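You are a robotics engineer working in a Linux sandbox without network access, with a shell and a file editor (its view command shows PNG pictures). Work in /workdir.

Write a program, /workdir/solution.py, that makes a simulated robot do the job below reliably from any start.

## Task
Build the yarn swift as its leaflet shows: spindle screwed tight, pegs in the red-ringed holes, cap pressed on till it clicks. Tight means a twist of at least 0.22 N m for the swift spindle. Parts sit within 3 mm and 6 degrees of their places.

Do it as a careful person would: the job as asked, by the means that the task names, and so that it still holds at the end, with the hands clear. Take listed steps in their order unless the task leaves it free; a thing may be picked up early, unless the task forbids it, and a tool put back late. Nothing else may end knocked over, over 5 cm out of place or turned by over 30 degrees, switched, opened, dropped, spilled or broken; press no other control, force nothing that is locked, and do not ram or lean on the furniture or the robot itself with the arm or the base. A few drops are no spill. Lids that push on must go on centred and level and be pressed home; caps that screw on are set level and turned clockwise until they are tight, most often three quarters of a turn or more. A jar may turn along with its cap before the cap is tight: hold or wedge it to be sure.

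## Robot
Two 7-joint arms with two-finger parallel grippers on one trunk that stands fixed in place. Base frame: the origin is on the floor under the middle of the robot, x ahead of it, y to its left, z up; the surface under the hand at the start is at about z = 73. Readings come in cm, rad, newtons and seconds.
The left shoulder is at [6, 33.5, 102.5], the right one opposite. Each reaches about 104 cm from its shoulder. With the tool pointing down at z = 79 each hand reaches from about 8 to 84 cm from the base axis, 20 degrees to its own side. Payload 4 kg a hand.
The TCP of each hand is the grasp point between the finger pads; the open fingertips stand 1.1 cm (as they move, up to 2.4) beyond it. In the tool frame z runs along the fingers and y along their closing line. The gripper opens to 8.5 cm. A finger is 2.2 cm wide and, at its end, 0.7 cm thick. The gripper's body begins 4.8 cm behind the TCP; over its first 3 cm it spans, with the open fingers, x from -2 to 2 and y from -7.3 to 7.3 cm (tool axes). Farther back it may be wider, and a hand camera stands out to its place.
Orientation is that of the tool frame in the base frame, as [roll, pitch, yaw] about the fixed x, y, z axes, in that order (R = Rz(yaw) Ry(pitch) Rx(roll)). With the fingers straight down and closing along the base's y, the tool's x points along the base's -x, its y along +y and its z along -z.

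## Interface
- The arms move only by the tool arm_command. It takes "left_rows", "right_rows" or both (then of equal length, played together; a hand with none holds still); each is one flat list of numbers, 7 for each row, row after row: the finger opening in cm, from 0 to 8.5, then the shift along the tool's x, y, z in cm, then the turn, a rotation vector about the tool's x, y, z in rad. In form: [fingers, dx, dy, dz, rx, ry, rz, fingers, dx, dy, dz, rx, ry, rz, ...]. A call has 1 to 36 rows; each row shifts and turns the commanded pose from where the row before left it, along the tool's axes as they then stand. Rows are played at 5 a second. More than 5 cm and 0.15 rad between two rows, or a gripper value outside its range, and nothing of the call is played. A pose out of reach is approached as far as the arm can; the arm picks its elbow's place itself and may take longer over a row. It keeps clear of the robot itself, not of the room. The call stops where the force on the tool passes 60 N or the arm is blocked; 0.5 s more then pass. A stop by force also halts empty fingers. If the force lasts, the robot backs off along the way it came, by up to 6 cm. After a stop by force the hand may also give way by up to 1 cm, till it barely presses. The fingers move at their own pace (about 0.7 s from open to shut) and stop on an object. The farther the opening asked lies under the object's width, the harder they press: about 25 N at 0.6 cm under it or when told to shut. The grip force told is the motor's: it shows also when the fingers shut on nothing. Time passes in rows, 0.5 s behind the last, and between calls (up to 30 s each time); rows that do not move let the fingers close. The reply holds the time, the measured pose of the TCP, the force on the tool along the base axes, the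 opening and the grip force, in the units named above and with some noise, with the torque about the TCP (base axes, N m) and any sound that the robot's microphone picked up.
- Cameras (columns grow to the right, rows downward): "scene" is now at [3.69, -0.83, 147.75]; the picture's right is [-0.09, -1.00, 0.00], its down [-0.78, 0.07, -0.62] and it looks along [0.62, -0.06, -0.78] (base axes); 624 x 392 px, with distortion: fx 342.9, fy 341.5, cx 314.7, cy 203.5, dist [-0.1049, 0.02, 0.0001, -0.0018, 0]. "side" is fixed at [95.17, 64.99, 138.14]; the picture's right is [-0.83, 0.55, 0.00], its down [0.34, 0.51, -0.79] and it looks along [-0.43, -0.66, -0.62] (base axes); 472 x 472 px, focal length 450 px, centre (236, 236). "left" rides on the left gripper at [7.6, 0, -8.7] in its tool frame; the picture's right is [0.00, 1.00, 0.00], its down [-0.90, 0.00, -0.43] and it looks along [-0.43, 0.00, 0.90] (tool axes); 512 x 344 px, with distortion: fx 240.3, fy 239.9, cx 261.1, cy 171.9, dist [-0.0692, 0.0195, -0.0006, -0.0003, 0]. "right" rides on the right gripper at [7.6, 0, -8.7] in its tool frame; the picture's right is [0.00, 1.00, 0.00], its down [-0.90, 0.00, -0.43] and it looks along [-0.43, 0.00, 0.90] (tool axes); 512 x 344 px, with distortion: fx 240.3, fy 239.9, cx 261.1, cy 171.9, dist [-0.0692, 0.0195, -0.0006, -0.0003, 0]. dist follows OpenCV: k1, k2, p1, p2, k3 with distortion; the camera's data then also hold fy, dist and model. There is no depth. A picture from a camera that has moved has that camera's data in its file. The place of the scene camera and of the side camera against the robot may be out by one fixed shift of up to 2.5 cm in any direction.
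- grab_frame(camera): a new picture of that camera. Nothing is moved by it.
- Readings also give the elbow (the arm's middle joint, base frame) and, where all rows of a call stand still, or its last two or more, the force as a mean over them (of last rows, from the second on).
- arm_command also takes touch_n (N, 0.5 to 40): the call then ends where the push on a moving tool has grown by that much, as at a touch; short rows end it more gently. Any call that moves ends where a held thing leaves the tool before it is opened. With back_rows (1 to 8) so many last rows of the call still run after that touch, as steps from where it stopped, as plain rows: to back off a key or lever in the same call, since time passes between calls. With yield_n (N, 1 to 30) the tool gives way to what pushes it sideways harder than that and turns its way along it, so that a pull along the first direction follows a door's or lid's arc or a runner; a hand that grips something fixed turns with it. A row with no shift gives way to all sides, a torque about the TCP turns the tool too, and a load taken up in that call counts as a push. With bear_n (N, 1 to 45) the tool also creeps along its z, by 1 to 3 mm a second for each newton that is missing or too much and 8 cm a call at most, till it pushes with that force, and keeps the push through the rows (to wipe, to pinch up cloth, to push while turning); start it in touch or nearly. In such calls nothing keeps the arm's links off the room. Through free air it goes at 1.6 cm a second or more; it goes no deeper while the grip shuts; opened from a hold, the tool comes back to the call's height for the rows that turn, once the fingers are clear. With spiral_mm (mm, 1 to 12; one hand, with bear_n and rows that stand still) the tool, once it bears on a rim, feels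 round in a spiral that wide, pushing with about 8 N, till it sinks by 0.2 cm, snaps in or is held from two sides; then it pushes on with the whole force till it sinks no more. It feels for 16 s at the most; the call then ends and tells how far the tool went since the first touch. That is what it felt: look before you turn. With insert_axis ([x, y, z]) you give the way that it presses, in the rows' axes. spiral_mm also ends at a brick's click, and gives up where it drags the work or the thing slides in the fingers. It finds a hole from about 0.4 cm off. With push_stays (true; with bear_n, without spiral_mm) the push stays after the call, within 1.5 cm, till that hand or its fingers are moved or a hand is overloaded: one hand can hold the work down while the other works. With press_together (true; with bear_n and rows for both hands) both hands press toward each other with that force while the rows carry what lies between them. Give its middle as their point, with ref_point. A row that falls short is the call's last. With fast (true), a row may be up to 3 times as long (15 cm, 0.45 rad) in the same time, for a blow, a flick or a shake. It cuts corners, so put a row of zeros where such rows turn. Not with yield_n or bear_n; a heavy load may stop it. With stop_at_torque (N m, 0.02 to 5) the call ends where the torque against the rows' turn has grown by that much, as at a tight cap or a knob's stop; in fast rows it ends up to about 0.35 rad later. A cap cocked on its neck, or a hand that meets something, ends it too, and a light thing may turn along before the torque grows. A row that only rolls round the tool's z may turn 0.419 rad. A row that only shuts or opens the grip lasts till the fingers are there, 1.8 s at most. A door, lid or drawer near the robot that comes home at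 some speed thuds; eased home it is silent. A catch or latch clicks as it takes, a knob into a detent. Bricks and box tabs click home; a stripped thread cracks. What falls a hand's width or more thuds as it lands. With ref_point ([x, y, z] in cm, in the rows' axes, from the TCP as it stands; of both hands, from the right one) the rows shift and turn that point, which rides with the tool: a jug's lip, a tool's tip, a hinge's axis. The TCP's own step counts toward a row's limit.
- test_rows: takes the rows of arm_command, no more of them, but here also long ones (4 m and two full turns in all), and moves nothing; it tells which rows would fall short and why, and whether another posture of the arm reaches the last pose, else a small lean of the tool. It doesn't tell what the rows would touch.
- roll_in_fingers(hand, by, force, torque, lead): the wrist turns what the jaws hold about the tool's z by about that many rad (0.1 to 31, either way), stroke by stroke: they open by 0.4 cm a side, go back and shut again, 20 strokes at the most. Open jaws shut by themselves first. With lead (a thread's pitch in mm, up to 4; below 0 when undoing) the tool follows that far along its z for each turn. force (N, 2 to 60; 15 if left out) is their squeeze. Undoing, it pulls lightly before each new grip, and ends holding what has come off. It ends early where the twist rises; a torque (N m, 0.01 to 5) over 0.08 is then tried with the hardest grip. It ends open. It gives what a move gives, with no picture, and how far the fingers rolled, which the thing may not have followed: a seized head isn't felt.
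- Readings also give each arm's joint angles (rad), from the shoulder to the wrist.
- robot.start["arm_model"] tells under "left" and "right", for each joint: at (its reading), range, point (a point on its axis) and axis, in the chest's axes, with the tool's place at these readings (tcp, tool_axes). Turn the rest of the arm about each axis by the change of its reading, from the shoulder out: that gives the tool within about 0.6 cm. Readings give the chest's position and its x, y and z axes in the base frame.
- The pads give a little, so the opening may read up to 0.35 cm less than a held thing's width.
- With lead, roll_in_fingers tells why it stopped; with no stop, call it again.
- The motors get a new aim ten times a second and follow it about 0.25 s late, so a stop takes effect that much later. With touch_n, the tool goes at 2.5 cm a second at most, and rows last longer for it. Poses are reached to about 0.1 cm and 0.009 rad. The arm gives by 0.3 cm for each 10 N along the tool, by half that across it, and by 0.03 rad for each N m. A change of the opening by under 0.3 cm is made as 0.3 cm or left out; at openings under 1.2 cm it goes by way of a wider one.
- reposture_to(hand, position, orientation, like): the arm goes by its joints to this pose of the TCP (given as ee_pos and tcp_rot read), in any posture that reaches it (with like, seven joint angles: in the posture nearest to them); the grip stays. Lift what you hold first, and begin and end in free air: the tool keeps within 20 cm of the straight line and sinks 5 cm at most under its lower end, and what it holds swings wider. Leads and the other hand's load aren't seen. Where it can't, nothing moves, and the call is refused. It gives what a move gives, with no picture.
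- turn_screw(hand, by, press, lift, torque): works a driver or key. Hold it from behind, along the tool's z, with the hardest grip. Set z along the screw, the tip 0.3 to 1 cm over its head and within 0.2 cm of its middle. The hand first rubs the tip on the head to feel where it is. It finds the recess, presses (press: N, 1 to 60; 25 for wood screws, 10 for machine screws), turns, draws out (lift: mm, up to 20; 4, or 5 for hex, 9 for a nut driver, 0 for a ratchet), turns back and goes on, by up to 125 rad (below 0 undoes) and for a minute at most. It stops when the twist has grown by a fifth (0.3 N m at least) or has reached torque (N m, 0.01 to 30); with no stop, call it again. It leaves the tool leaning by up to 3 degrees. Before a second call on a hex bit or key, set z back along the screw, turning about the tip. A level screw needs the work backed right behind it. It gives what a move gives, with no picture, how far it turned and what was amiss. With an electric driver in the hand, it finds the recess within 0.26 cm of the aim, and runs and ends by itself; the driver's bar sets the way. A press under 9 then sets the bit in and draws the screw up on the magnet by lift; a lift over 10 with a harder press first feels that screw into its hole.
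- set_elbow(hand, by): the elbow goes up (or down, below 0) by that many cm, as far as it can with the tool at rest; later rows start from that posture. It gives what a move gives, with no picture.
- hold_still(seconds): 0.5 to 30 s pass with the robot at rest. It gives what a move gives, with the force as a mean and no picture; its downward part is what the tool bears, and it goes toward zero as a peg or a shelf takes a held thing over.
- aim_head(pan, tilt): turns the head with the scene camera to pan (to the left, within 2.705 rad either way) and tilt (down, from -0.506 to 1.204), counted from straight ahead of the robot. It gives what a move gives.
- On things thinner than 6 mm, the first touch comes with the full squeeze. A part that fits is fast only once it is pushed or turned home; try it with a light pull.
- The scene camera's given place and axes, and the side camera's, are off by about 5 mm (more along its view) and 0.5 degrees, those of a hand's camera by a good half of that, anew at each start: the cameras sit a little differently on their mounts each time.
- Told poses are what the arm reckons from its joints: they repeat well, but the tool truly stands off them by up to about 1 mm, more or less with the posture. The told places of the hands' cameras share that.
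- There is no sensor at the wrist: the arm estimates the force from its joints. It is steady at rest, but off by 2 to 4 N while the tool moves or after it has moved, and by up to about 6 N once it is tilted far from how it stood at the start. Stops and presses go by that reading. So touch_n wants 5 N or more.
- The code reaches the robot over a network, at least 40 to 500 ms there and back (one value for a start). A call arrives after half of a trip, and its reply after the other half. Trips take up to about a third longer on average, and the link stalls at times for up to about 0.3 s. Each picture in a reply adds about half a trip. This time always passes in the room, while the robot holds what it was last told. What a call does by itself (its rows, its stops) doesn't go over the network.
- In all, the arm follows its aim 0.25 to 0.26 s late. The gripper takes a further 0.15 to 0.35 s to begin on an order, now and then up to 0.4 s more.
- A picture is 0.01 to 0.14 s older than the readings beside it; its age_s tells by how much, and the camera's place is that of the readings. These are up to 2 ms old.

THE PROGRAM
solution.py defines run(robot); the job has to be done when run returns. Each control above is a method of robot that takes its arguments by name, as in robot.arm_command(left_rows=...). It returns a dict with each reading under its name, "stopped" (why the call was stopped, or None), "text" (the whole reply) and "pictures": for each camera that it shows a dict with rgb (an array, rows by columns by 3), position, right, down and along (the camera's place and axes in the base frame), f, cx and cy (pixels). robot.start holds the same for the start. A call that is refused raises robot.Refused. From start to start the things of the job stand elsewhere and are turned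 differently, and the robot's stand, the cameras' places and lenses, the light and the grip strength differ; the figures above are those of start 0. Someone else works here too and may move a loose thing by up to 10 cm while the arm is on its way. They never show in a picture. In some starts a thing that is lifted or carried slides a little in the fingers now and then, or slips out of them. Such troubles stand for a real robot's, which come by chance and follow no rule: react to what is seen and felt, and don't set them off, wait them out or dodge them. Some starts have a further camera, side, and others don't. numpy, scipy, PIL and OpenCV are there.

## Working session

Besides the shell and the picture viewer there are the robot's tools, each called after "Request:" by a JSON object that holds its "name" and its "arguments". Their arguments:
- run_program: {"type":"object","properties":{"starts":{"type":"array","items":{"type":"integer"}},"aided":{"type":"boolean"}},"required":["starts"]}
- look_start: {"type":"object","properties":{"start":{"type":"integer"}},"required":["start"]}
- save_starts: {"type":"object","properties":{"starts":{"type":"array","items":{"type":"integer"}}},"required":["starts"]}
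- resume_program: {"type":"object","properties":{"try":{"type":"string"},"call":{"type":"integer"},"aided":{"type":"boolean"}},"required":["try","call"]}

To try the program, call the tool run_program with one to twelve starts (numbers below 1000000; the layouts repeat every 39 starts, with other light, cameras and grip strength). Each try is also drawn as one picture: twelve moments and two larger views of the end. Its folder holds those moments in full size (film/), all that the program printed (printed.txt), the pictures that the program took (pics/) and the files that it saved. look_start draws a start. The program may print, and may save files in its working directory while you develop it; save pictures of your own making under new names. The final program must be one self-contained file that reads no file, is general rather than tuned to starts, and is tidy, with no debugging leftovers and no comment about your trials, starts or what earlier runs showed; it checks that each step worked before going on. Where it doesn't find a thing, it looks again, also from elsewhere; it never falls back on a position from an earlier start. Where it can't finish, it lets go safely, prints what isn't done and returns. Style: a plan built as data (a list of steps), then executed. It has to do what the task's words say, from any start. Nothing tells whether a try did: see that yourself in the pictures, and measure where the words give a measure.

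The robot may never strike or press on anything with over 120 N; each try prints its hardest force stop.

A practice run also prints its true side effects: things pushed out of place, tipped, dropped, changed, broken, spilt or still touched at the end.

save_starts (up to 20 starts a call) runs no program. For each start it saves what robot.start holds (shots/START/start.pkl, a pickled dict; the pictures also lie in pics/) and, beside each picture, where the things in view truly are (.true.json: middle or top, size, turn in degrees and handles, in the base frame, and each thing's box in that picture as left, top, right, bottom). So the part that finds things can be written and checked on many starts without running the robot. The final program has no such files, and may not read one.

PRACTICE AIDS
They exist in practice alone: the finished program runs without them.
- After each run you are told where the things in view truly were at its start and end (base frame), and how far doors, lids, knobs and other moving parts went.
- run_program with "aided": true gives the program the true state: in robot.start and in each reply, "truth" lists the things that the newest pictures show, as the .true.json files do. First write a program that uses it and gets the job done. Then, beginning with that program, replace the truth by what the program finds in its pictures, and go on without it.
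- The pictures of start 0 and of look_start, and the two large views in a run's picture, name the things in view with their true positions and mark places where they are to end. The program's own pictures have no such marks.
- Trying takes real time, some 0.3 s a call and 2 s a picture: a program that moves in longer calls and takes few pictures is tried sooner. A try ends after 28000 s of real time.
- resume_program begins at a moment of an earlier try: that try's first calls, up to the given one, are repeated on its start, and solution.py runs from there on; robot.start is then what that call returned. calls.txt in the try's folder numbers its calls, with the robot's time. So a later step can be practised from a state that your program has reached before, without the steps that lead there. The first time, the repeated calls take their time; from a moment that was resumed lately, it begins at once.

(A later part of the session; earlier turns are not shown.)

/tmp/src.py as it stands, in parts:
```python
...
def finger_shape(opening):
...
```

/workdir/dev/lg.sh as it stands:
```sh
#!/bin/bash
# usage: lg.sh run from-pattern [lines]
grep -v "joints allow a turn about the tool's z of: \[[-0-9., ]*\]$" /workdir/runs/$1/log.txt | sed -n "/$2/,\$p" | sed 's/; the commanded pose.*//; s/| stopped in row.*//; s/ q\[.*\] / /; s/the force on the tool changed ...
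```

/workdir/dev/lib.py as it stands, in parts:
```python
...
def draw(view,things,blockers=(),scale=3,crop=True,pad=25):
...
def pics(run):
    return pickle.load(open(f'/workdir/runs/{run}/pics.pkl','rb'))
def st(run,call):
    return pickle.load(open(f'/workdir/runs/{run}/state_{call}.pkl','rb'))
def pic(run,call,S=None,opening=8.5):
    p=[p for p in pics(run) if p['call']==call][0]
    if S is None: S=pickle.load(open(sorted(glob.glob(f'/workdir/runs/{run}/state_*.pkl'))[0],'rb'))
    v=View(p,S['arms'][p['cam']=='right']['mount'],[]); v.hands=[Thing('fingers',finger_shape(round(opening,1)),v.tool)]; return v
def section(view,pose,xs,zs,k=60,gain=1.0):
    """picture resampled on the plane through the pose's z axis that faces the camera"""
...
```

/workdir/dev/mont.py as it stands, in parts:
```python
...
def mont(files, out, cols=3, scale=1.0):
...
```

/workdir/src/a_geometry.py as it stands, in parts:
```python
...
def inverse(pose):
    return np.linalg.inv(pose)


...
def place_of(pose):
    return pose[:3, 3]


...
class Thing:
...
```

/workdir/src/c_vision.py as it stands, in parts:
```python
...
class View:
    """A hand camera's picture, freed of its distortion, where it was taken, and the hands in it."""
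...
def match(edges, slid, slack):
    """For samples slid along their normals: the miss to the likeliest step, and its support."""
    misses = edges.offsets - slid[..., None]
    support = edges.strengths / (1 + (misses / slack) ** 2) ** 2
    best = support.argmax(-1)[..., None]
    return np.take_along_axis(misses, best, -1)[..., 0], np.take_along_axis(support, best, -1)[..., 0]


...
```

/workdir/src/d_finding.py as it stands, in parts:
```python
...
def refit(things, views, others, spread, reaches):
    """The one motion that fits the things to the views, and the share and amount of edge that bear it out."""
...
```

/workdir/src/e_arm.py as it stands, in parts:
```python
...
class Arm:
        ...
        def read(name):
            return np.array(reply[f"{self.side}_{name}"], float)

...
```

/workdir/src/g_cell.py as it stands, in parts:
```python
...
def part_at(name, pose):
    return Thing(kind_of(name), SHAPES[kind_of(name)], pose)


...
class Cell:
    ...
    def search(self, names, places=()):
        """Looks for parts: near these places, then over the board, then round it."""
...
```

```bash
cd /workdir; dev/lg.sh 013_start0 "^fit spindle" 42 | cut -c1-250; echo; dev/lg.sh 013_start4 "^fit spindle" 32 | cut -c1-250
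```

```text
fit spindle
pick spindle [left cost 5.5 open 5.2]
  #54 t88.5 l n10  p[72.38, 37.07, 81.98] w5.25 F[-0.4, -0.4, 1.6] M[0.23, 0.27, 0.03] 
locate spindle 
     fit8 locate [-0.198 -0.276 -0.     0.     0.     0.042] spin:89/141
  #56 t89.6 l n2  p[72.14, 36.85, 80.74] w5.25 F[-2.0, 0.2, 0.1] M[0.19, 0.01, -0.06]  
  #57 t92.2 l n10 {'touch_n': 8} p[72.1, 36.81, 76.84] w5.25 F[-1.0, -1.0, 1.6] M[0.35, 0.05, 0.01] 
  #58 t94.0 l n1  p[72.1, 36.81, 76.85] w4.11 F[-1.0, -1.1, 3.9] M[0.34, 0.09, -0.03]  
  #59 t95.5 l n5  p[72.14, 36.83, 79.79] w4.11 F[0.6, -1.1, -2.4] M[0.32, 0.02, -0.02]  
bring_over left spindle
park right
  #60 t101.2 r n21  p[43.07, -46.04, 99.85] w8.51 F[0.4, 0.8, -1.5] M[-0.14, 0.1, -0.11] 
  #61 t106.6 l n24  p[65.18, -0.72, 82.06] w4.11 F[-0.8, -2.2, -2.6] M[0.49, -0.04, 0.16] 
watch right 
  #62 t111.2 r n19  p[70.18, -16.37, 91.17] w8.51 F[1.0, 2.1, 0.1] M[-0.18, 0.16, 0.04] 
compare spindle    
     fit9 compare [-0.172  0.03   0.142  0.    -0.    -0.   ] [-0.049  0.04   0.001  0.001 -0.001  0.004] [-0.007 -0.022 -0.     0.    -0.    -0.01 ] [-0.003  0.103  0.    -0.001  0.001  0.001] spin:83/120 foot:92/120 cros:126/144
  #65 t112.9 l n3  p[65.03, -0.82, 80.97] w4.11 F[1.0, -1.0, 0.3] M[0.11, 0.24, 0.24]  
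  #66 t113.8 l n2  p[65.03, -0.93, 80.93] w4.11 F[1.8, -1.5, -0.5] M[0.16, 0.29, 0.29]  
  #67 t114.8 l n2  p[65.0, -0.87, 80.98] w4.11 F[-0.1, -4.0, -1.3] M[0.41, 0.06, 0.22]  
compare spindle    
     fit10 compare [-0.172  0.006  0.238  0.001 -0.028 -0.001] [-0.045 -0.022 -0.012  0.001 -0.002 -0.001] [-0.004 -0.022 -0.     0.    -0.    -0.009] [-0.018  0.149  0.004 -0.001 -0.     0.001] spin:58/91 foot:95/122 cros:124/148
  #70 t116.2 l n2  p[64.85, -0.98, 81.0] w4.11 F[-0.1, -2.3, -2.0] M[0.4, -0.15, 0.21]  
  #71 t117.2 l n2  p[64.83, -1.08, 81.02] w4.11 F[-1.5, -1.6, -1.8] M[0.31, -0.24, 0.07]  
compare spindle    
     fit11 compare [ 0.115 -0.008 -0.225  0.002  0.004 -0.002] [ 0.007  0.026 -0.014  0.001 -0.002 -0.001] [-0.004 -0.023 -0.     0.    -0.    -0.008] [ 0.012  0.155 -0.01  -0.     0.001  0.001] spin:62/91 foot:96/124 cros:125/149
  #74 t118.7 l n2  p[64.99, -0.86, 80.91] w4.11 F[-1.9, -2.9, 0.4] M[0.3, -0.15, 0.0]  
compare spindle    
     fit12 compare [ 0.015 -0.009  0.027 -0.     0.021  0.001] [ 0.011 -0.021 -0.007  0.001 -0.002  0.001] [-0.006 -0.018 -0.     0.    -0.    -0.009] [ 0.007  0.136 -0.006 -0.     0.     0.001] spin:86/120 foot:95/124 cros:126/14
  #77 t120.2 l n2  p[65.02, -0.85, 80.95] w4.11 F[-0.6, -2.1, -1.0] M[0.35, -0.14, 0.13]  
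  #78 t121.2 l n2  p[64.91, -0.86, 80.96] w4.11 F[-0.3, -3.1, -0.6] M[0.45, -0.07, 0.24]  
  #79 t122.1 l n2  p[64.93, -0.86, 80.97] w4.11 F[-0.7, -3.9, -1.7] M[0.63, -0.11, 0.31]  
  #80 t123.9 l n12 {'touch_n': 6} p[64.96, -0.85, 80.61] w4.11 F[0.1, -4.0, 0.4] M[0.58, -0.08, 0.35] stopped in row 6: TOUCH
  SETBACK in fit: the spindle did not go in
recover spindle
  #81 t125.7 l n6  p[64.99, -0.81, 85.59] w4.11 F[-0.4, -3.8, -3.3] M[0.55, -0.28, 0.21]  
  #82 t127.4 r n6  p[70.15, -16.35, 96.26] w8.51 F[0.7, 2.3, 0.3] M[-0.29, -0.02, 0.0]  
search  
watch right   
  #83 t132.7 r n23  p[65.71, -21.13, 88.46] w8.51 F[1.2, 2.3, 0.7] M[-0.28, 0.21, 0.11] 
find_again foot 
locate foot 

fit spindle
set_aside spindle 
pick spindle [left cost 0.3 open 6.4]
  #43 t85.2 l n20  p[56.48, 32.67, 82.18] w6.41 F[2.2, -0.1, -0.3] M[0.15, 0.29, 0.03] 
locate spindle 
     fit7 locate [-0.178 -0.275 -0.     0.     0.    -0.005] spin:65/138
  #45 t86.7 l n2  p[56.31, 32.24, 81.18] w6.41 F[1.0, 0.1, -0.4] M[0.14, -0.06, 0.34]  
  #46 t89.4 l n10 {'touch_n': 8} p[56.3, 32.26, 77.15] w6.41 F[0.3, 0.7, 0.7] M[-0.16, -0.23, 0.14] 
  #47 t91.5 l n1  p[56.31, 32.26, 77.18] w4.12 F[0.4, 0.4, 0.9] M[-0.13, -0.23, 0.16]  
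  #48 t93.2 l n5  p[56.28, 32.29, 80.19] w4.12 F[0.4, 1.4, -1.3] M[-0.26, 0.0, 0.06]  
set_down left 
  #49 t96.5 l n13  p[57.29, 34.63, 78.74] w4.12 F[0.6, -0.6, -0.2] M[0.15, -0.01, 0.15] 
  #50 t99.2 l n10 {'touch_n': 6} p[57.27, 34.75, 77.2] w4.12 F[1.1, 1.2, 0.9] M[-0.21, 0.2, 0.23] 
let_go left
  #51 t100.5 l n1  p[57.25, 34.78, 77.05] w5.21 F[0.8, 0.3, -0.7] M[-0.1, -0.05, 0.38]  
  #52 t102.4 l n6  p[57.29, 34.76, 82.06] w5.21 F[0.4, -0.7, -0.6] M[0.09, 0.03, -0.03]  
pick spindle [right cost 3.3 open 6.4]
park left
  #53 t106.2 l n9  p[42.99, 46.06, 99.93] w5.21 F[1.4, -0.1, -1.1] M[0.13, 0.17, 0.03] 
  #54 t111.5 r n22  p[56.75, 34.01, 81.75] w6.44 F[-2.3, 0.3, -1.4] M[0.27, -0.21, -0.05] 
locate spindle 
     fit8 locate [ 0.034 -0.027 -0.     0.    -0.     0.001] spin:69/140
  #56 t112.9 r n2  p[56.88, 33.98, 80.77] w6.44 F[-1.9, 1.5, -1.3] M[0.15, -0.29, -0.19]  
  #57 t115.6 r n10 {'touch_n': 8} p[56.9, 34.03, 76.91] w6.44 F[-2.2, -0.6, -0.3] M[0.4, -0.14, -0.06] 
  #58 t117.6 r n1  p[56.94, 33.95, 76.94] w4.12 F[-2.8, -0.1, 0.6] M[0.43, -0.23, -0.18]  
  #59 t119.3 r n5  p[56.89, 33.95, 79.88] w4.12 F[-2.6, -0.9, -2.0] M[0.4, -0.36, -0.09]  
bring_over right spindle
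  #60 t125.5 r n27  p[42.57, -2.77, 81.98] w4.12 F[-1.9, -0.4, -1.7] M[0.21, -0.05, -0.16] 
watch left 
  #61 t129.9 l n17  p[32.38, -2.09, 91.22] w8.48 F[0.6, 0.4, -0.7] M[-0.15, 0.09, -0.03] 
compare spindle    
     fit9 compare [-0.252 -0.037 -0.004 -0.006  0.018  0.006] [ 0.138 -0.011  0.031 -0.    -0.001 -0.   ] [ 0.006  0.011 -0.    -0.    -0.     0.001] [-0.004  0.052  0.12  -0.001  0.001  0.001] spin:38/92 foot:60/76 cros:136/152 s
```

```bash
cd /workdir && python3 dev/mont.py /tmp/m.png 3 0.9 runs/013_start0/fit009_0.jpg runs/013_start0/fit009_1.jpg runs/013_start0/fit010_1.jpg runs/013_start0/fit012_0.jpg runs/013_start0/fit012_1.jpg runs/013_start4/fit010_1.jpg; python3 -c "
from PIL import Image; print(Image.open('/tmp/m.png').size)"; cat dev/mont.py
```

```text
(4323, 1988)
import sys, cv2, numpy as np, os
def mont(files, out, cols=3, scale=1.0):
    ims=[]
    for f in files:
        im=cv2.imread(f) if isinstance(f,str) else f
        im=cv2.resize(im,None,fx=scale,fy=scale,interpolation=cv2.INTER_CUBIC if scale>1 else cv2.INTER_AREA)
        if isinstance(f,str): cv2.putText(im,os.path.basename(f)[:-4],(4,14),0,0.5,(255,0,255),1)
        ims.append(im)
    h=max(i.shape[0] for i in ims); w=max(i.shape[1] for i in ims)
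    rows=(len(ims)+cols-1)//cols
    M=np.zeros((rows*h,cols*w,3),np.uint8)
    for k,i in enumerate(ims): M[k//cols*h:k//cols*h+i.shape[0],k%cols*w:k%cols*w+i.shape[1]]=i
    cv2.imwrite(out,M)
if __name__=='__main__':
    mont(sys.argv[4:],sys.argv[1],int(sys.argv[2]),float(sys.argv[3]))
```

View /tmp/m.png

```text
read_image /tmp/m.png failed: ret.returncode=1, ret.stderr=b'convert: the picture is 4323x1988 pixels; each side may be at most 4096\n'
```

```bash
cd /workdir && cat >> dev/mont.py <<'E'
E
cat > dev/m2.py <<'E'
# usage: m2.py cols cell files...   each picture is fitted into a cell of that many px
import sys, cv2, numpy as np, os
cols,cell=int(sys.argv[1]),int(sys.argv[2]); ims=[]
for f in sys.argv[3:]:
    f,*crop=f.split(':'); im=cv2.imread(f)
    if crop: a,b,c,d=[float(v) for v in crop[0].split(',')]; h,w=im.shape[:2]; im=im[int(b*h):int(d*h),int(a*w):int(c*w)]
    k=min(cell/im.shape[1],cell*0.8/im.shape[0]); im=cv2.resize(im,None,fx=k,fy=k,interpolation=cv2.INTER_AREA if k<1 else cv2.INTER_CUBIC)
    cv2.putText(im,f.replace('runs/','')[:-4],(4,14),0,0.45,(255,0,255),1); ims.append(im)
h=max(i.shape[0] for i in ims); w=max(i.shape[1] for i in ims); M=np.zeros(((len(ims)+cols-1)//cols*h,cols*w,3),np.uint8)
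for k,i in enumerate(ims): M[k//cols*h:k//cols*h+i.shape[0],k%cols*w:k%cols*w+i.shape[1]]=i
cv2.imwrite('/tmp/m.png',M); print(M.shape)
E
python3 dev/m2.py 3 620 runs/013_start0/fit009_0.jpg runs/013_start0/fit009_1.jpg runs/013_start0/fit010_1.jpg runs/013_start0/fit012_0.jpg runs/013_start0/fit012_1.jpg runs/013_start4/fit010_1.jpg
```

```text
(992, 1860, 3)
```

View /tmp/m.png

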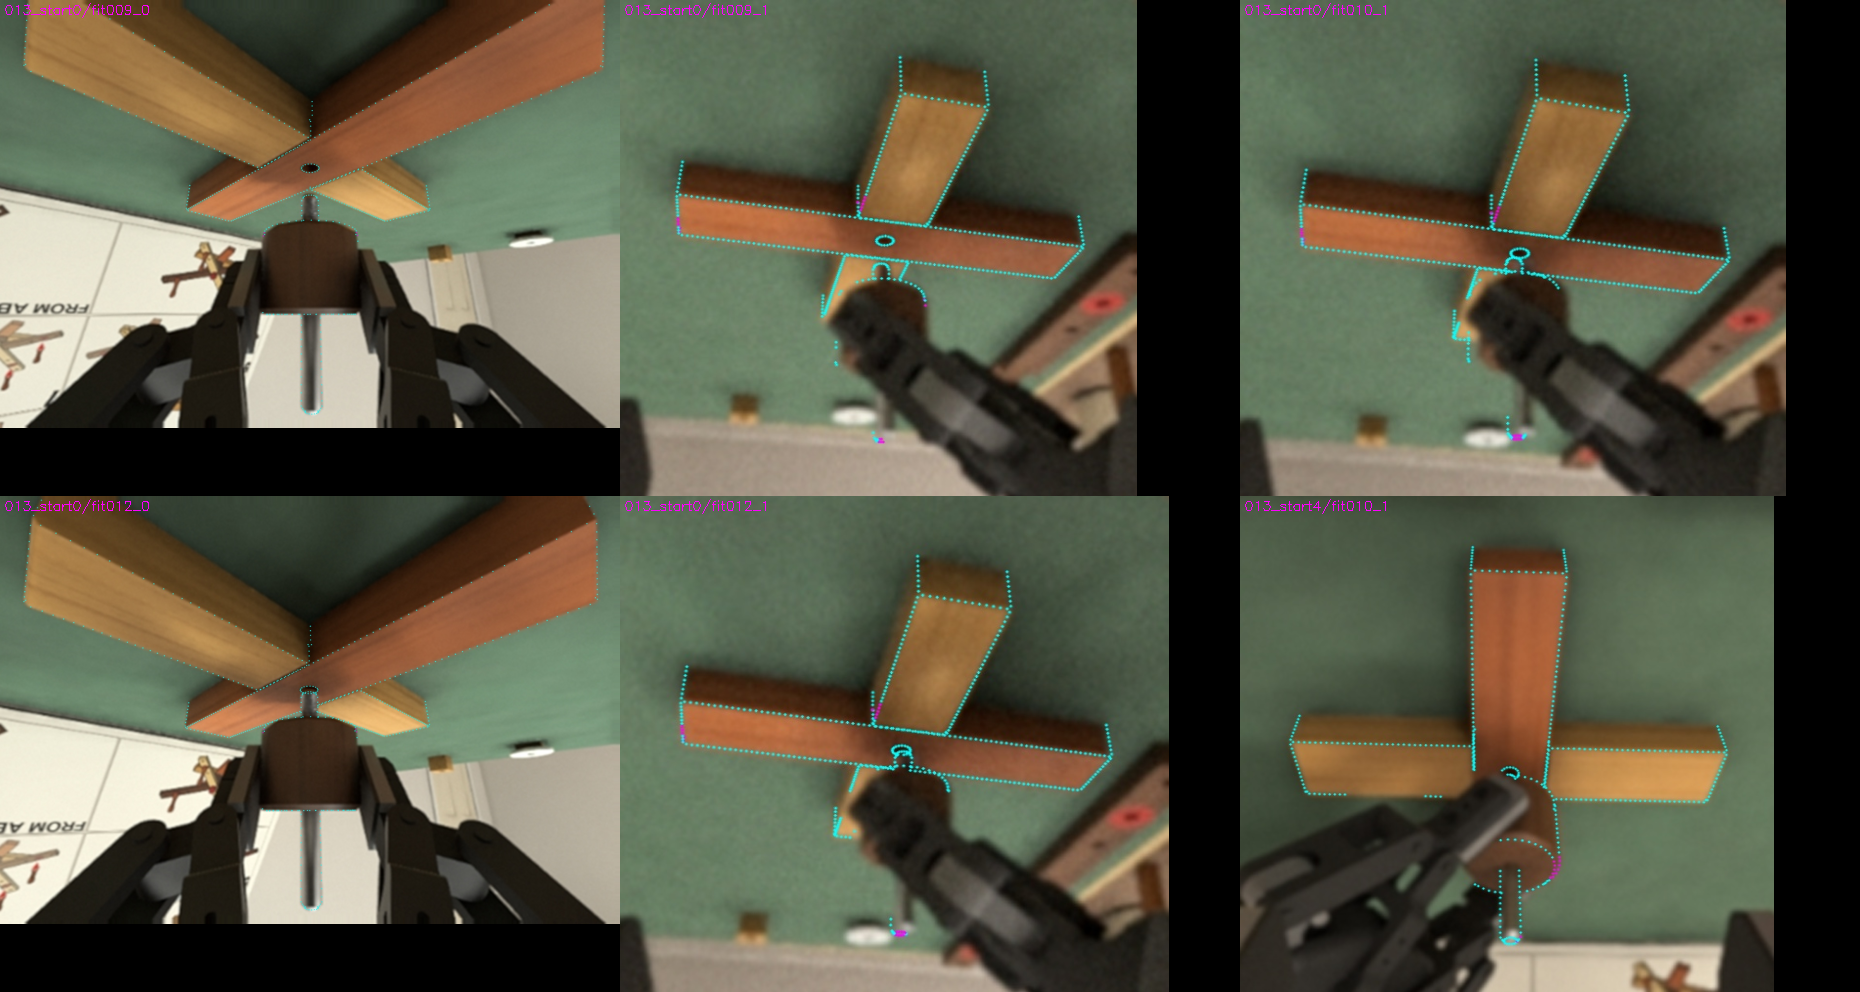

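```bash
cd /workdir && dev/lg.sh 013_start3 "^fit spindle" 24 | cut -c1-200; echo; dev/lg.sh 013_start5 "^fit peg 4" 34 | cut -c1-220; echo; dev/lg.sh 013_start7 "^fit cap" 30 | cut -c1-250; echo;  dev/lg.sh 013_start8 "^fit cap" 24 | cut -c1-250
```

```text
fit spindle
pick spindle [left cost 3.7 open 6.4]
  #50 t118.7 l n11  p[62.03, 38.84, 80.86] w6.4 F[0.9, 1.1, -1.6] M[0.02, -0.02, -0.28] 
locate spindle 
     fit7 locate [ 0.854  0.404  0.    -0.     0.    -0.027] spin:42/127
  SETBACK in pick: the spindle is not where it was
  SETBACK in fit: the spindle is not where it was
recover spindle
  #52 t120.7 l n1  p[62.06, 38.82, 80.89] w7.92 F[0.8, 1.1, -1.5] M[0.03, -0.04, -0.32]  
  #53 t122.7 l n6  p[62.03, 38.8, 85.91] w7.92 F[0.0, 0.4, -3.3] M[0.23, -0.1, -0.13]  
  #54 t124.7 r n6  p[62.07, -18.44, 92.56] w8.51 F[0.3, 1.5, 0.0] M[-0.2, 0.19, -0.03]  
search  
watch left   
  #55 t126.3 l n2  p[62.02, 38.8, 85.89] w8.51 F[0.1, 0.3, -3.2] M[0.25, -0.05, -0.12]  
find_again foot 
locate foot 
     fit8 locate [0. 0. 0. 0. 0. 0.] [0. 0. 0. 0. 0. 0.] foot:0/0 cros:0/0
find_again spindle 
locate spindle 
     fit9 locate [ 0.388  0.15   0.     0.    -0.     0.042] spin:66/132
watch right   
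  #57 t128.5 r n3  p[62.35, -12.36, 92.57] w8.51 F[0.1, 0.1, 1.3] M[-0.18, 0.03, -0.03]  
find_again foot 
locate foot 

fit peg 4
pick peg 4 [right cost 1.3 open 4.0]
  #238 t656.9 r n11  p[71.03, -31.44, 88.04] w4.05 F[0.2, 0.9, 1.1] M[-0.09, -0.03, -0.09] 
locate peg 4 
     fit44 locate [-0.069  0.043  0.     0.    -0.     0.   ] peg:24/46
  #240 t658.8 r n2  p[70.93, -31.43, 87.07] w4.05 F[-0.4, -0.6, 0.9] M[0.13, -0.13, 0.02]  
  #241 t661.7 r n10 {'touch_n': 8} p[70.95, -31.37, 83.0] w4.05 F[0.1, 0.3, 0.9] M[0.05, -0.09, 0.09] 
  #242 t664.0 r n1  p[70.96, -31.37, 83.01] w1.76 F[0.1, 0.3, 0.9] M[0.05, -0.09, 0.09]  
  #243 t665.8 r n5  p[70.99, -31.39, 86.07] w1.76 F[0.1, 0.6, 0.4] M[-0.02, -0.1, -0.1]  
bring_over right peg 4
park left
  #244 t670.9 l n19  p[43.1, 46.05, 99.87] w8.51 F[-1.3, -1.6, -1.3] M[0.21, -0.26, 0.04] 
  SETBACK in travel: the right hand has no free way
  SETBACK in bring_over: the right hand has no free way
  SETBACK in fit: the right hand has no free way
recover peg 4
  #245 t673.4 r n6  p[70.94, -31.4, 91.05] w1.76 F[0.1, 0.5, 1.6] M[-0.02, 0.03, -0.07]  
search  
watch left   
  #246 t676.0 l n8  p[58.47, 21.65, 89.57] w8.51 F[-1.0, 0.3, 0.0] M[-0.02, -0.16, -0.06]  
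find_again foot 
locate foot 
     fit45 locate [-0.093  0.024 -0.074  0.     0.     0.003] [ 0.003  0.001  0.     0.    -0.     0.   ] foot:66/78 cros:51/61 spin:26/46 wash:0/0
find_again dark arm 
locate dark arm 
     fit46 locate [ 0.019  0.012 -0.072 -0.     0.     0.011] [ 0.006 -0.006  0.     0.    -0.    -0.012] dark:253/275 pale:428/474 peg:54/82 peg:0/0 peg:7/26
fit peg 4
bring_over right peg 4
park left
  #248 t679.9 l n8  p[43.1, 46.01, 99.86] w8.51 F[-1.2, -2.5, -0.4] M[0.38, -0.26, -0.05]  
  SETBACK in travel: the right hand has no free way
  SETBACK in bring_over: the right hand has no free way
  SETBACK in fit: the right hand has no free way
recover peg 4

fit cap
pick cap [right cost 0.0 open 4.8]
  #248 t589.8 r n20  p[63.83, -38.71, 81.54] w4.79 F[1.9, -1.1, 0.1] M[0.05, 0.23, 0.04] 
locate cap 
     fit45 locate [ 0.024 -0.02  -0.     0.     0.    -0.001] cap:42/65
  #250 t590.9 r n2  p[63.82, -38.76, 80.68] w4.79 F[0.7, -1.1, -0.2] M[0.24, 0.06, -0.03]  
  #251 t593.4 r n10 {'touch_n': 8} p[63.81, -38.77, 76.67] w4.79 F[1.4, -1.8, 1.2] M[0.11, 0.24, -0.14] 
  #252 t595.3 r n1  p[63.8, -38.78, 76.67] w2.58 F[1.5, -1.7, 0.9] M[0.1, 0.24, -0.14]  
  #253 t596.8 r n5  p[63.85, -38.73, 79.7] w2.58 F[1.9, -2.2, -2.6] M[0.3, 0.18, -0.11]  
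bring_over right cap
park left
  #254 t602.2 l n21  p[43.08, 46.06, 99.82] w8.47 F[-3.1, -2.0, -0.4] M[0.29, -0.37, 0.07] 
  #255 t606.6 r n19  p[52.06, -1.68, 86.92] w2.58 F[2.7, -1.5, 0.7] M[0.25, 0.39, -0.05] 
watch left 
  #256 t612.9 l n26  p[44.03, 0.44, 92.44] w8.47 F[-3.1, -1.3, 2.1] M[0.1, -0.09, 0.38] 
compare cap    
     fit46 compare [ 0.009 -0.017  0.013  0.001 -0.061  0.   ] [ 0.044 -0.009  0.025  0.     0.001  0.001] [ 0.021  0.    -0.     0.     0.    -0.002] [-0.072  0.001 -0.022 -0.001  0.    -0.002] cap:37/55 pale:208/230 dark:70/92 s
  #259 t614.9 r n3  p[51.82, -1.59, 85.83] w2.58 F[3.0, -2.0, -0.4] M[0.36, 0.24, 0.03]  
  #260 t615.9 r n2  p[51.83, -1.66, 85.74] w2.58 F[2.6, -2.1, -0.3] M[0.3, 0.43, -0.04]  
compare cap    
     fit47 compare [-0.148  0.012  0.179  0.    -0.006 -0.   ] [-0.013  0.022  0.017  0.001  0.001 -0.   ] [ 0.019 -0.001 -0.     0.     0.    -0.002] [-0.073 -0.047 -0.027 -0.     0.    -0.002] cap:36/46 pale:167/182 dark:76/96 s
  #263 t617.5 r n2  p[51.95, -1.66, 85.98] w2.58 F[2.4, -1.5, -1.4] M[0.2, 0.22, 0.01]  
compare cap    
     fit48 compare [-0.022  0.004  0.028 -0.    -0.    -0.   ] [ 0.018 -0.005  0.016  0.001  0.    -0.   ] [ 0.021 -0.001 -0.     0.    -0.    -0.002] [-0.077 -0.033 -0.028 -0.001 -0.    -0.003] cap:36/47 pale:164/182 dark:77/96 s
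  #266 t620.4 r n13 {'touch_n': 6} p[51.86, -1.6, 85.25] w2.58 F[2.3, -1.9, 0.6] M[0.33, 0.6, -0.04] stopped in row 8: TOUCH
  SETBACK in fit: the cap did not go in
recover cap
  #267 t622.1 l n6  p[44.01, 0.4, 97.5] w8.47 F[-1.3, -1.0, -1.9] M[-0.16, -0.31, 0.34]  
  #268 t623.9 r n6  p[51.99, -1.68, 90.32] w2.58 F[2.0, -1.2, -0.3] M[0.24, 0.19, -0.31]  
search  

fit cap
pick cap [right cost 0.1 open 4.8]
  #259 t727.4 r n13  p[58.06, -15.97, 81.56] w4.85 F[0.1, 1.6, 0.1] M[-0.23, -0.1, 0.04] 
locate cap 
     fit47 locate [ 0.044 -0.018 -0.     0.     0.     0.002] cap:43/64
  #261 t729.3 r n2  p[57.96, -15.95, 80.67] w4.85 F[-0.2, -0.5, 1.1] M[0.02, -0.15, 0.07]  
  #262 t732.3 r n10 {'touch_n': 8} p[58.0, -16.01, 76.67] w4.85 F[-0.6, 0.6, 2.4] M[-0.08, -0.23, -0.04] 
  #263 t734.7 r n1  p[58.02, -16.01, 76.71] w2.55 F[-0.5, 0.6, 2.5] M[-0.1, -0.23, -0.03]  
  #264 t736.5 r n5  p[57.98, -15.99, 79.78] w2.55 F[0.9, 0.4, -0.3] M[-0.22, 0.06, -0.18]  
bring_over right cap
  #265 t739.9 r n12  p[55.22, 0.5, 86.97] w2.55 F[0.1, -0.2, 0.4] M[0.0, -0.03, -0.06] 
watch left 
  #266 t745.7 l n23  p[41.02, -3.48, 87.69] w8.51 F[-0.6, -2.6, 4.1] M[-0.03, 0.27, 0.12] 
compare cap    
     fit48 compare [-0.013 -0.     0.186 -0.001 -0.061 -0.   ] [-0.035  0.043  0.052 -0.001 -0.     0.001] [-0.004  0.009  0.    -0.    -0.     0.001] [ 0.086  0.194  0.206 -0.    -0.002  0.   ] cap:35/43 pale:141/160 dark:117/142
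  #269 t748.9 r n3  p[55.2, 0.45, 85.97] w2.55 F[-0.4, 1.9, 0.9] M[-0.14, -0.06, -0.01]  
compare cap    
     fit49 compare [ 0.002 -0.002 -0.006 -0.    -0.006 -0.   ] [ 0.019  0.003  0.031 -0.001 -0.    -0.   ] [-0.003  0.013  0.    -0.     0.     0.001] [ 0.104  0.181  0.18  -0.    -0.002 -0.   ] cap:35/42 pale:123/136 dark:113/131
  #272 t753.1 r n13 {'touch_n': 6} p[55.11, 0.51, 85.3] w2.55 F[-2.0, -0.2, 0.9] M[0.07, -0.2, -0.17] stopped in row 9: TOUCH
  SETBACK in fit: the cap did not go in
recover cap
  #273 t755.2 l n6  p[40.97, -3.49, 92.64] w8.51 F[-1.9, -2.6, 2.1] M[0.04, -0.09, 0.02]  
  #274 t757.3 r n6  p[55.17, 0.49, 90.34] w2.55 F[0.1, 1.2, 0.2] M[-0.4, -0.09, -0.27]  
search  
```

```bash
cd /workdir && python3 dev/m2.py 4 470 runs/013_start7/fit048_0.jpg:0.25,0.2,0.75,0.8 runs/013_start7/fit048_1.jpg runs/013_start8/fit049_0.jpg:0.25,0.2,0.75,0.8 runs/013_start8/fit049_1.jpg runs/013_start3/fit007_0.jpg runs/013_start3/fit009_0.jpg runs/013_start0/fit008_0.jpg runs/013_start4/fit007_0.jpg
```

```text
(752, 1880, 3)
```

View /tmp/m.png

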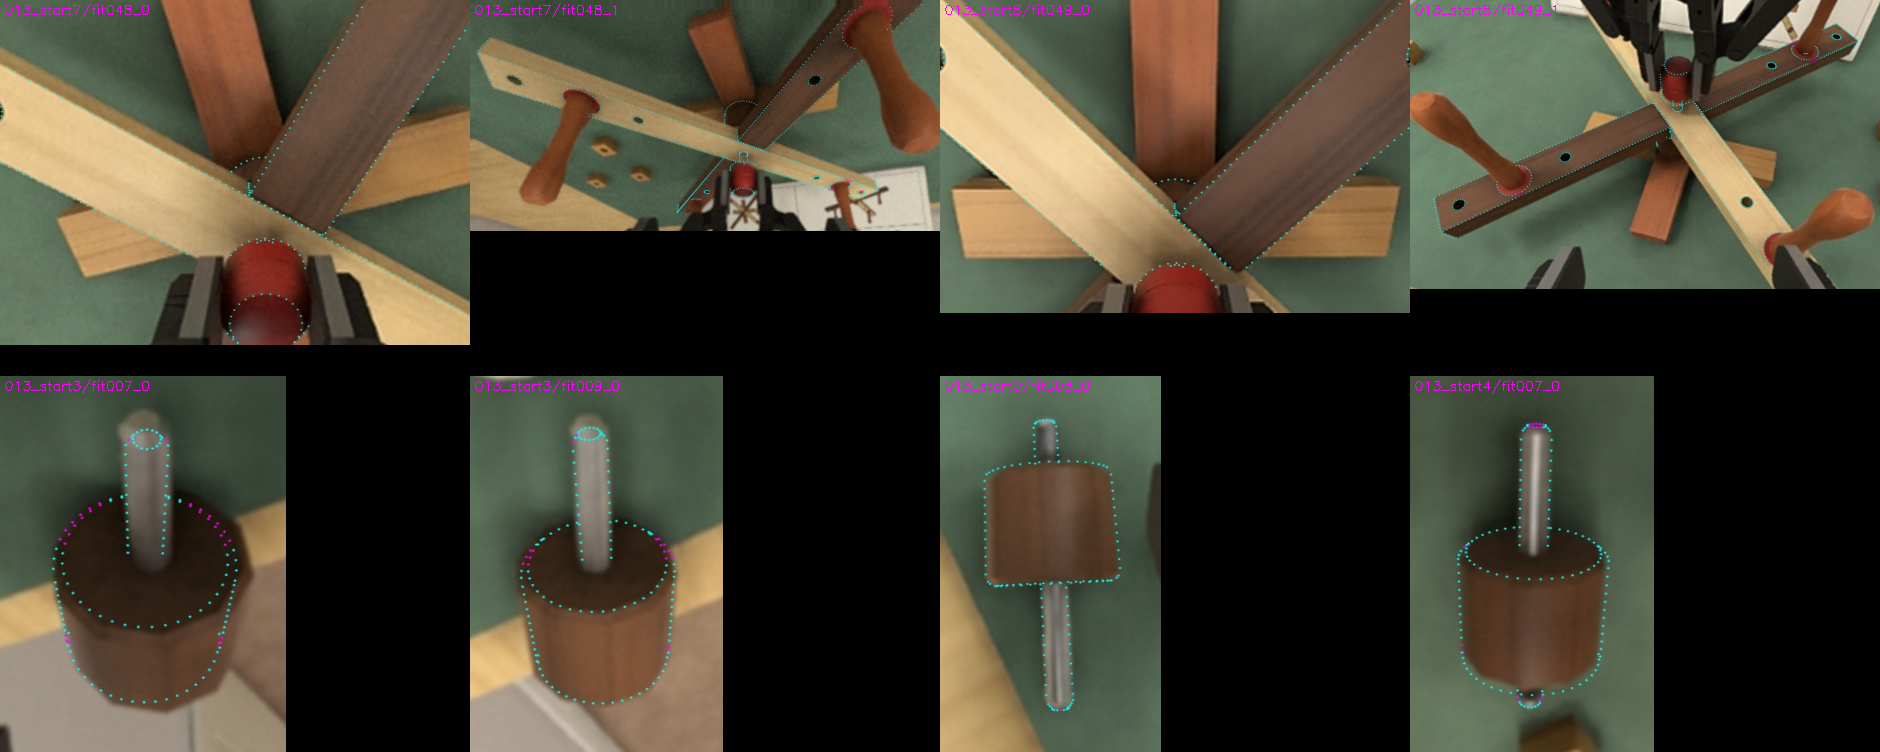

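```bash
cd /workdir && grep -n "spindle  \|board  " runs/013_start3/log.txt | head -3; for p in spindle washer cap "peg" "cross bar" "dark arm" "pale arm"; do echo "== $p"; for r in runs/013_start*; do awk -v p="$p" '$0 ~ "^pick "p {f=1} f&&/fit[0-9]+ compare/{print substr(FILENAME,9,7), $0; f=0}' $r/log.txt | sed 's/ \[[^]]*\]//2g' | cut -c1-170 | head -2; done; done
```

```text
24:      board      [74.42 -3.47 73.81]  -0.3
34:      spindle    [63.36 41.19 74.96] [-0.48 -0.88  0.  ] -123.6
206:      spindle    [63.64 41.37 74.96] [-0.45 -0.89  0.  ] -121.2
== spindle
_start0      fit9 compare [-0.172  0.03   0.142  0.    -0.    -0.   ] spin:83/120 foot:92/120 cros:126/144 spin:23/45 foot:83/102 cros:135/150
_start2      fit15 compare [ 0.031  0.021 -0.117 -0.     0.01  -0.001] spin:76/109 foot:41/44 cros:38/40 spin:37/62 foot:91/104 cros:138/150
_start4      fit9 compare [-0.252 -0.037 -0.004 -0.006  0.018  0.006] spin:38/92 foot:60/76 cros:136/152 spin:63/94 foot:104/123 cros:86/105
_start5      fit11 compare [-0.254 -0.019  0.121 -0.003  0.056 -0.002] spin:69/105 foot:45/50 cros:43/46 spin:1/13 foot:62/74 cros:94/110
_start6      fit9 compare [ 0.031 -0.003  0.043 -0.002  0.013 -0.003] spin:78/114 foot:41/55 cros:35/48 spin:51/110 foot:54/72 cros:137/152
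_start7      fit9 compare [-0.05  -0.008 -0.035 -0.002 -0.003 -0.002] spin:56/103 foot:33/36 cros:53/58 spin:62/109 foot:97/112 cros:142/153
_start8      fit11 compare [ 0.051 -0.013 -0.154 -0.002 -0.021 -0.001] spin:58/104 foot:51/54 cros:40/44 spin:54/74 foot:106/117 cros:98/108
== washer
_start2      fit25 compare [ 0.086 -0.009 -0.288  0.001  0.055 -0.   ] wash:44/81 foot:99/112 cros:60/68 spin:37/66 wash:54/72 foot:91/97 cros:41/49 spin:56/105
_start5      fit18 compare [-0.124  0.004  0.062 -0.     0.009 -0.   ] wash:49/78 foot:71/80 cros:73/81 spin:28/81 wash:59/71 foot:53/72 cros:94/102 spin:32/95
_start6      fit16 compare [-0.218  0.009 -0.004 -0.001  0.011 -0.   ] wash:60/76 foot:95/103 cros:60/68 spin:30/59 wash:51/70 foot:96/107 cros:92/104 spin:71/121
_start7      fit16 compare [ 0.029 -0.018 -0.035 -0.001  0.005  0.   ] wash:57/78 foot:70/85 cros:68/80 spin:39/82 wash:54/69 foot:98/106 cros:52/63 spin:44/97
_start8      fit18 compare [-0.051 -0.029  0.045  0.001  0.031  0.   ] wash:67/79 foot:94/104 cros:57/66 spin:39/74 wash:50/63 foot:89/100 cros:47/53 spin:47/83
== cap
_start2      fit56 compare [-0.104 -0.005  0.221 -0.    -0.062  0.   ] cap:36/46 pale:208/235 dark:71/94 spin:8/16 cap:21/43 pale:377/413 dark:261/306 spin:30/53
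_start6      fit49 compare [ 0.108  0.021  0.105 -0.001 -0.052  0.   ] cap:38/56 pale:137/154 dark:323/360 spin:7/20 cap:11/15 pale:364/402 dark:305/353 spin:28/47
_start7      fit46 compare [ 0.009 -0.017  0.013  0.001 -0.061  0.   ] cap:37/55 pale:208/230 dark:70/92 spin:6/13 cap:17/51 pale:354/418 dark:184/283 spin:18/51
_start8      fit48 compare [-0.013 -0.     0.186 -0.001 -0.061 -0.   ] cap:35/43 pale:141/160 dark:117/142 spin:3/16 cap:20/45 pale:175/194 dark:366/417 spin:17/32
== peg
_start2      fit40 compare [ 0.016 -0.009 -0.046  0.002  0.005  0.   ] peg:52/82 dark:133/160 peg:45/62 dark:272/301
_start2      fit44 compare [ 0.055  0.003  0.052 -0.     0.008  0.   ] peg:48/73 dark:222/256 peg:53/61 dark:362/398
_start5      fit33 compare [-0.007 -0.018 -0.082  0.002  0.017 -0.   ] peg:51/77 dark:422/505 peg:68/76 dark:367/430
_start5      fit37 compare [-0.137 -0.015 -0.096  0.004  0.023  0.001] peg:55/78 dark:211/276 peg:39/64 dark:232/259
_start6      fit33 compare [-0.036  0.004 -0.143 -0.004  0.008 -0.001] peg:56/78 dark:275/316 peg:58/77 dark:236/278
_start6      fit37 compare [-0.026 -0.021 -0.147  0.006  0.011 -0.   ] peg:52/71 dark:309/342 peg:68/75 dark:254/282
_start7      fit29 compare [-0.07   0.009 -0.055 -0.005  0.014  0.   ] peg:49/74 dark:210/240 peg:35/59 dark:238/286
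_start7      fit33 compare [-0.086  0.032  0.016 -0.005  0.001 -0.   ] peg:51/75 dark:155/176 peg:42/61 dark:244/296
_start8      fit30 compare [ 0.165  0.019 -0.019 -0.001  0.011  0.   ] peg:51/78 dark:146/177 peg:40/61 dark:263/293
_start8      fit34 compare [ 0.106  0.013  0.03  -0.005  0.     0.   ] peg:53/78 dark:241/282 peg:41/58 dark:261/279
== cross bar
_start0      fit4 compare [ 0.039 -0.001  0.118  0.003 -0.001  0.004] cros:83/95 foot:89/95 cros:130/146 foot:115/143
_start2      fit4 compare [-0.043 -0.009  0.084 -0.001 -0.004 -0.002] cros:80/95 foot:90/95 cros:135/146 foot:112/126
_start3      fit4 compare [-0.025 -0.011  0.32  -0.009  0.001  0.003] cros:86/96 foot:87/94 cros:123/146 foot:91/126
_start4      fit4 compare [ 0.002 -0.002  0.105  0.001 -0.    -0.003] cros:86/96 foot:86/95 cros:131/145 foot:125/148
_start5      fit7 compare [-0.002 -0.016  0.055 -0.    -0.004  0.001] cros:85/98 foot:89/95 cros:130/134 foot:97/118
_start6      fit4 compare [-0.168  0.007  0.169 -0.001 -0.002 -0.002] cros:80/95 foot:88/94 cros:139/146 foot:111/130
_start7      fit4 compare [-0.021 -0.008  0.012  0.001  0.002  0.001] cros:86/97 foot:88/95 cros:138/146 foot:110/126
_start8      fit6 compare [-0.031  0.005  0.112 -0.001  0.002 -0.001] cros:88/99 foot:87/95 cros:136/144 foot:130/145
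== dark arm
_start2      fit29 compare [-0.037  0.005  0.159 -0.002 -0.028  0.   ] dark:137/180 foot:62/70 cros:65/70 spin:0/0 wash:0/0 dark:445/503 foot:92/104 cros:89/102 spin:63/1
_start5      fit25 compare [ 0.145  0.    -0.084 -0.002  0.004 -0.   ] dark:143/192 foot:62/75 cros:63/73 spin:0/0 wash:0/0 dark:232/292 foot:64/74 cros:73/79 spin:43/94 
_start6      fit25 compare [-0.071  0.004  0.01  -0.001 -0.002  0.004] dark:127/230 foot:62/71 cros:67/72 spin:0/0 wash:0/0 dark:439/501 foot:94/105 cros:91/102 spin:60/9
_start7      fit21 compare [ 0.024  0.003  0.09   0.001  0.    -0.004] dark:169/227 foot:53/68 cros:65/72 spin:0/0 wash:0/0 dark:353/465 foot:67/80 cros:77/90 spin:45/105
_start8      fit22 compare [-0.035  0.002  0.039  0.002 -0.004  0.001] dark:141/205 foot:62/73 cros:70/75 spin:0/0 wash:1/1 dark:379/447 foot:68/77 cros:77/90 spin:61/108
== pale arm
_start2      fit36 compare [-0.016  0.005  0.009 -0.005 -0.001  0.002] pale:134/149 dark:320/352 spin:0/0 pale:384/440 dark:236/289 spin:26/66
_start5      fit29 compare [ 0.053 -0.008  0.035 -0.002 -0.002  0.001] pale:141/154 dark:329/374 spin:0/0 pale:344/399 dark:265/315 spin:30/62
_start6      fit29 compare [-0.157 -0.003 -0.006 -0.002 -0.008  0.002] pale:134/158 dark:307/340 spin:0/0 pale:409/472 dark:219/267 spin:36/57
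_start7      fit25 compare [ 0.109 -0.001 -0.011 -0.001 -0.     0.002] pale:138/158 dark:297/362 spin:0/0 pale:464/506 dark:354/411 spin:47/65
_start8      fit26 compare [-0.034  0.001  0.021  0.001  0.003  0.001] pale:141/151 dark:340/380 spin:0/0 pale:437/473 dark:331/403 spin:38/57
```

```bash
cd /workdir && cat > /tmp/a.py <<'E'
exec(open('/workdir/dev/lib.py').read())
import re
ims=[]
for run in ('013_start2','013_start6'):
    log=open(f'runs/{run}/log.txt').read()
    for tag in ('fit cap','press cap'):
        call=int(re.search(f'=== {tag} at call (\\d+)',log).group(1)); S=st(run,call); P=S['things']['cap'][1]
        for c in (call-1,call):
            v=pic(run,c,S); e=place_of(v.camera)-place_of(P); print(run,c,e.round(1),np.degrees(np.arctan2(e[2],np.hypot(*e[:2]))).round())
            if tag=='press cap':
                im=draw(v,[part_at('cap',P)],scale=10,pad=6); ims.append(cv2.resize(im,None,fx=420/im.shape[0],fy=420/im.shape[0]))
                ims.append(section(v,P,(-2,2),(-1.75,4.25),k=70,gain=1.5))
mont(ims,'/tmp/m.png',4)
E
python3 /tmp/a.py
```

```text
013_start2 317 [ 6.7 -1.9 16.5] 67.0
013_start2 318 [-19.    4.9  13.8] 35.0
013_start2 326 [ 7.6 -0.2 16.3] 65.0
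013_start2 327 [-19.1   4.9  13.8] 35.0
013_start6 288 [ 3.4  5.4 17. ] 69.0
013_start6 289 [-22.9   6.1  16.5] 35.0
013_start6 297 [ 3.8  6.2 16.4] 66.0
013_start6 298 [-22.9   6.1  16.5] 35.0
```

View /tmp/m.png

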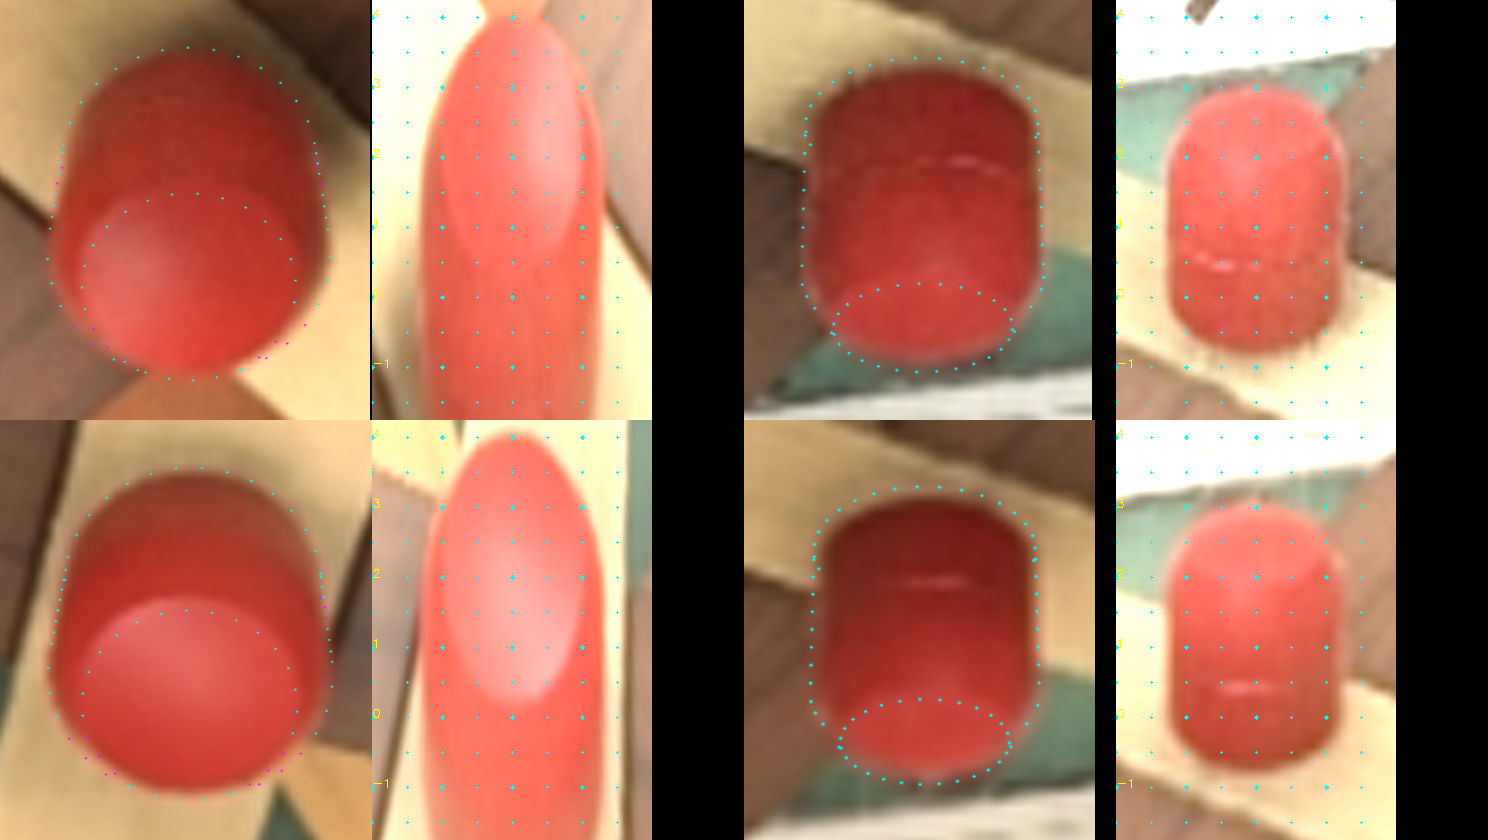

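```bash
cd /workdir && cat > dev/obs.py <<'E'
# observations (view, rough pose, kind of prior) of a turned part from run logs
import re
def observations(run,name):
    log=open(f'/workdir/runs/{run}/log.txt').read().split('\n'); P=pics(run); bycall={p['call']:p for p in P}
    calls=sorted(int(f.split('_')[-1][:-4]) for f in glob.glob(f'/workdir/runs/{run}/state_*.pkl'))
    out=[]; inpick=False; held=None; pose=None
    def state_before(c): return st(run,max(k for k in calls if k<=c))
    def view(c,opening):
        S=state_before(c); p=bycall[c]; v=View(p,S['arms'][p['cam']=='right']['mount'],[]); v.hands=[Thing('fingers',finger_shape(round(opening,1)),v.tool)]; return v
    for i,l in enumerate(log):
        m=re.match(r'pick (.*) \[(\w+) cost',l)
        if m: inpick=m.group(1)==name and not any(x.startswith('set_aside') for x in log[max(i-12,0):i]) ; side=m.group(2); stage=0; first=not out
        m=re.match(r'\s+#(\d+) look (\w+)',l)
        if inpick and m and first:
            c=int(m.group(1))
            if stage==0:
                w=float(re.search(r' w([\d.]+) ',log[i-1]).group(1)); v=view(c,w); S=state_before(c)
                if name not in S['things']: inpick=False; continue
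                t=part_at(name,S['things'][name][1]); mo,sh,am=refit([t],[v],[],(0.5,0.5,0,0,0,0.06),(12,4,3,2))
                if sh<0.42: inpick=False; continue
                pose=mo@t.pose; out.append((v,pose,'board')); stage=1; hover=v.tool; grab=[x for x in log[i:i+14] if ' n1 ' in x]
                if not grab: inpick=False; continue
                tool=hover.copy(); tool[:3,3]=eval(re.search(r' p(\[.*?\])',grab[0]).group(1)); w=float(re.search(r' w([\d.]+) ',grab[0]).group(1))
                tool[:3,:3]=(mo@hover)[:3,:3]; held=inverse(tool)@pose
            elif m.group(2)==side:
                v=view(c,w); out.append((v,v.tool@held,'hand')); inpick=False
    return out
E
cat > /tmp/a.py <<'E'
exec(open('/workdir/dev/lib.py').read()); exec(open('/workdir/dev/obs.py').read())
O={}
for name in ('cap','spindle','washer'):
    O[name]=[]
    for r in sorted(glob.glob('/workdir/runs/013_start*')):
        run=os.path.basename(r)
        o=observations(run,name); O[name]+=o; print(name,run,[k for _,_,k in o])
for run in ('013_start2','013_start6'):
    log=open(f'runs/{run}/log.txt').read()
    for tag in ('fit cap','press cap'):
        call=int(re.search(f'=== {tag} at call (\\d+)',log).group(1)); S=st(run,call); P=S['things']['cap'][1]
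        for c in (call-1,call): O['cap'].append((pic(run,c,S,3.6 if c<call and tag=='fit cap' else 8.5),P,'seat'))
for r in sorted(glob.glob('/workdir/runs/013_start*')):
    run=os.path.basename(r); log=open(f'runs/{run}/log.txt').read()
    for tag,name in (('tighten spindle','spindle'),('fit washer','washer')):
        m=re.search(f'=== {tag} at call (\\d+)',log)
        if m:
            call=int(m.group(1)); S=st(run,call); P=S['things'][name][1]
            for c in (call-1,call): O[name].append((pic(run,c,S,5.2),P,'seat'))
for n in O:
    for v,_,_ in O[n]:
        v.hands=[(round(float(t.shape.solids[0].low[1])*2,1)) for t in v.hands]; del v.image
pickle.dump({n:[(v.__dict__,p,k) for v,p,k in O[n]] for n in O},open('/tmp/obs.pkl','wb'))
E
python3 /tmp/a.py
```

```text
cap 013_start0 []
cap 013_start2 ['board', 'hand']
cap 013_start3 []
cap 013_start4 []
cap 013_start5 []
cap 013_start6 ['board', 'hand']
cap 013_start7 ['board', 'hand']
cap 013_start8 ['board', 'hand']
spindle 013_start0 ['board', 'hand']
spindle 013_start2 []
spindle 013_start3 []
spindle 013_start4 []
spindle 013_start5 ['board', 'hand']
spindle 013_start6 ['board', 'hand']
spindle 013_start7 []
spindle 013_start8 []
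washer 013_start0 []
washer 013_start2 []
washer 013_start3 []
washer 013_start4 []
washer 013_start5 ['board', 'hand']
washer 013_start6 ['board', 'hand']
washer 013_start7 ['board', 'hand']
washer 013_start8 ['board', 'hand']
```

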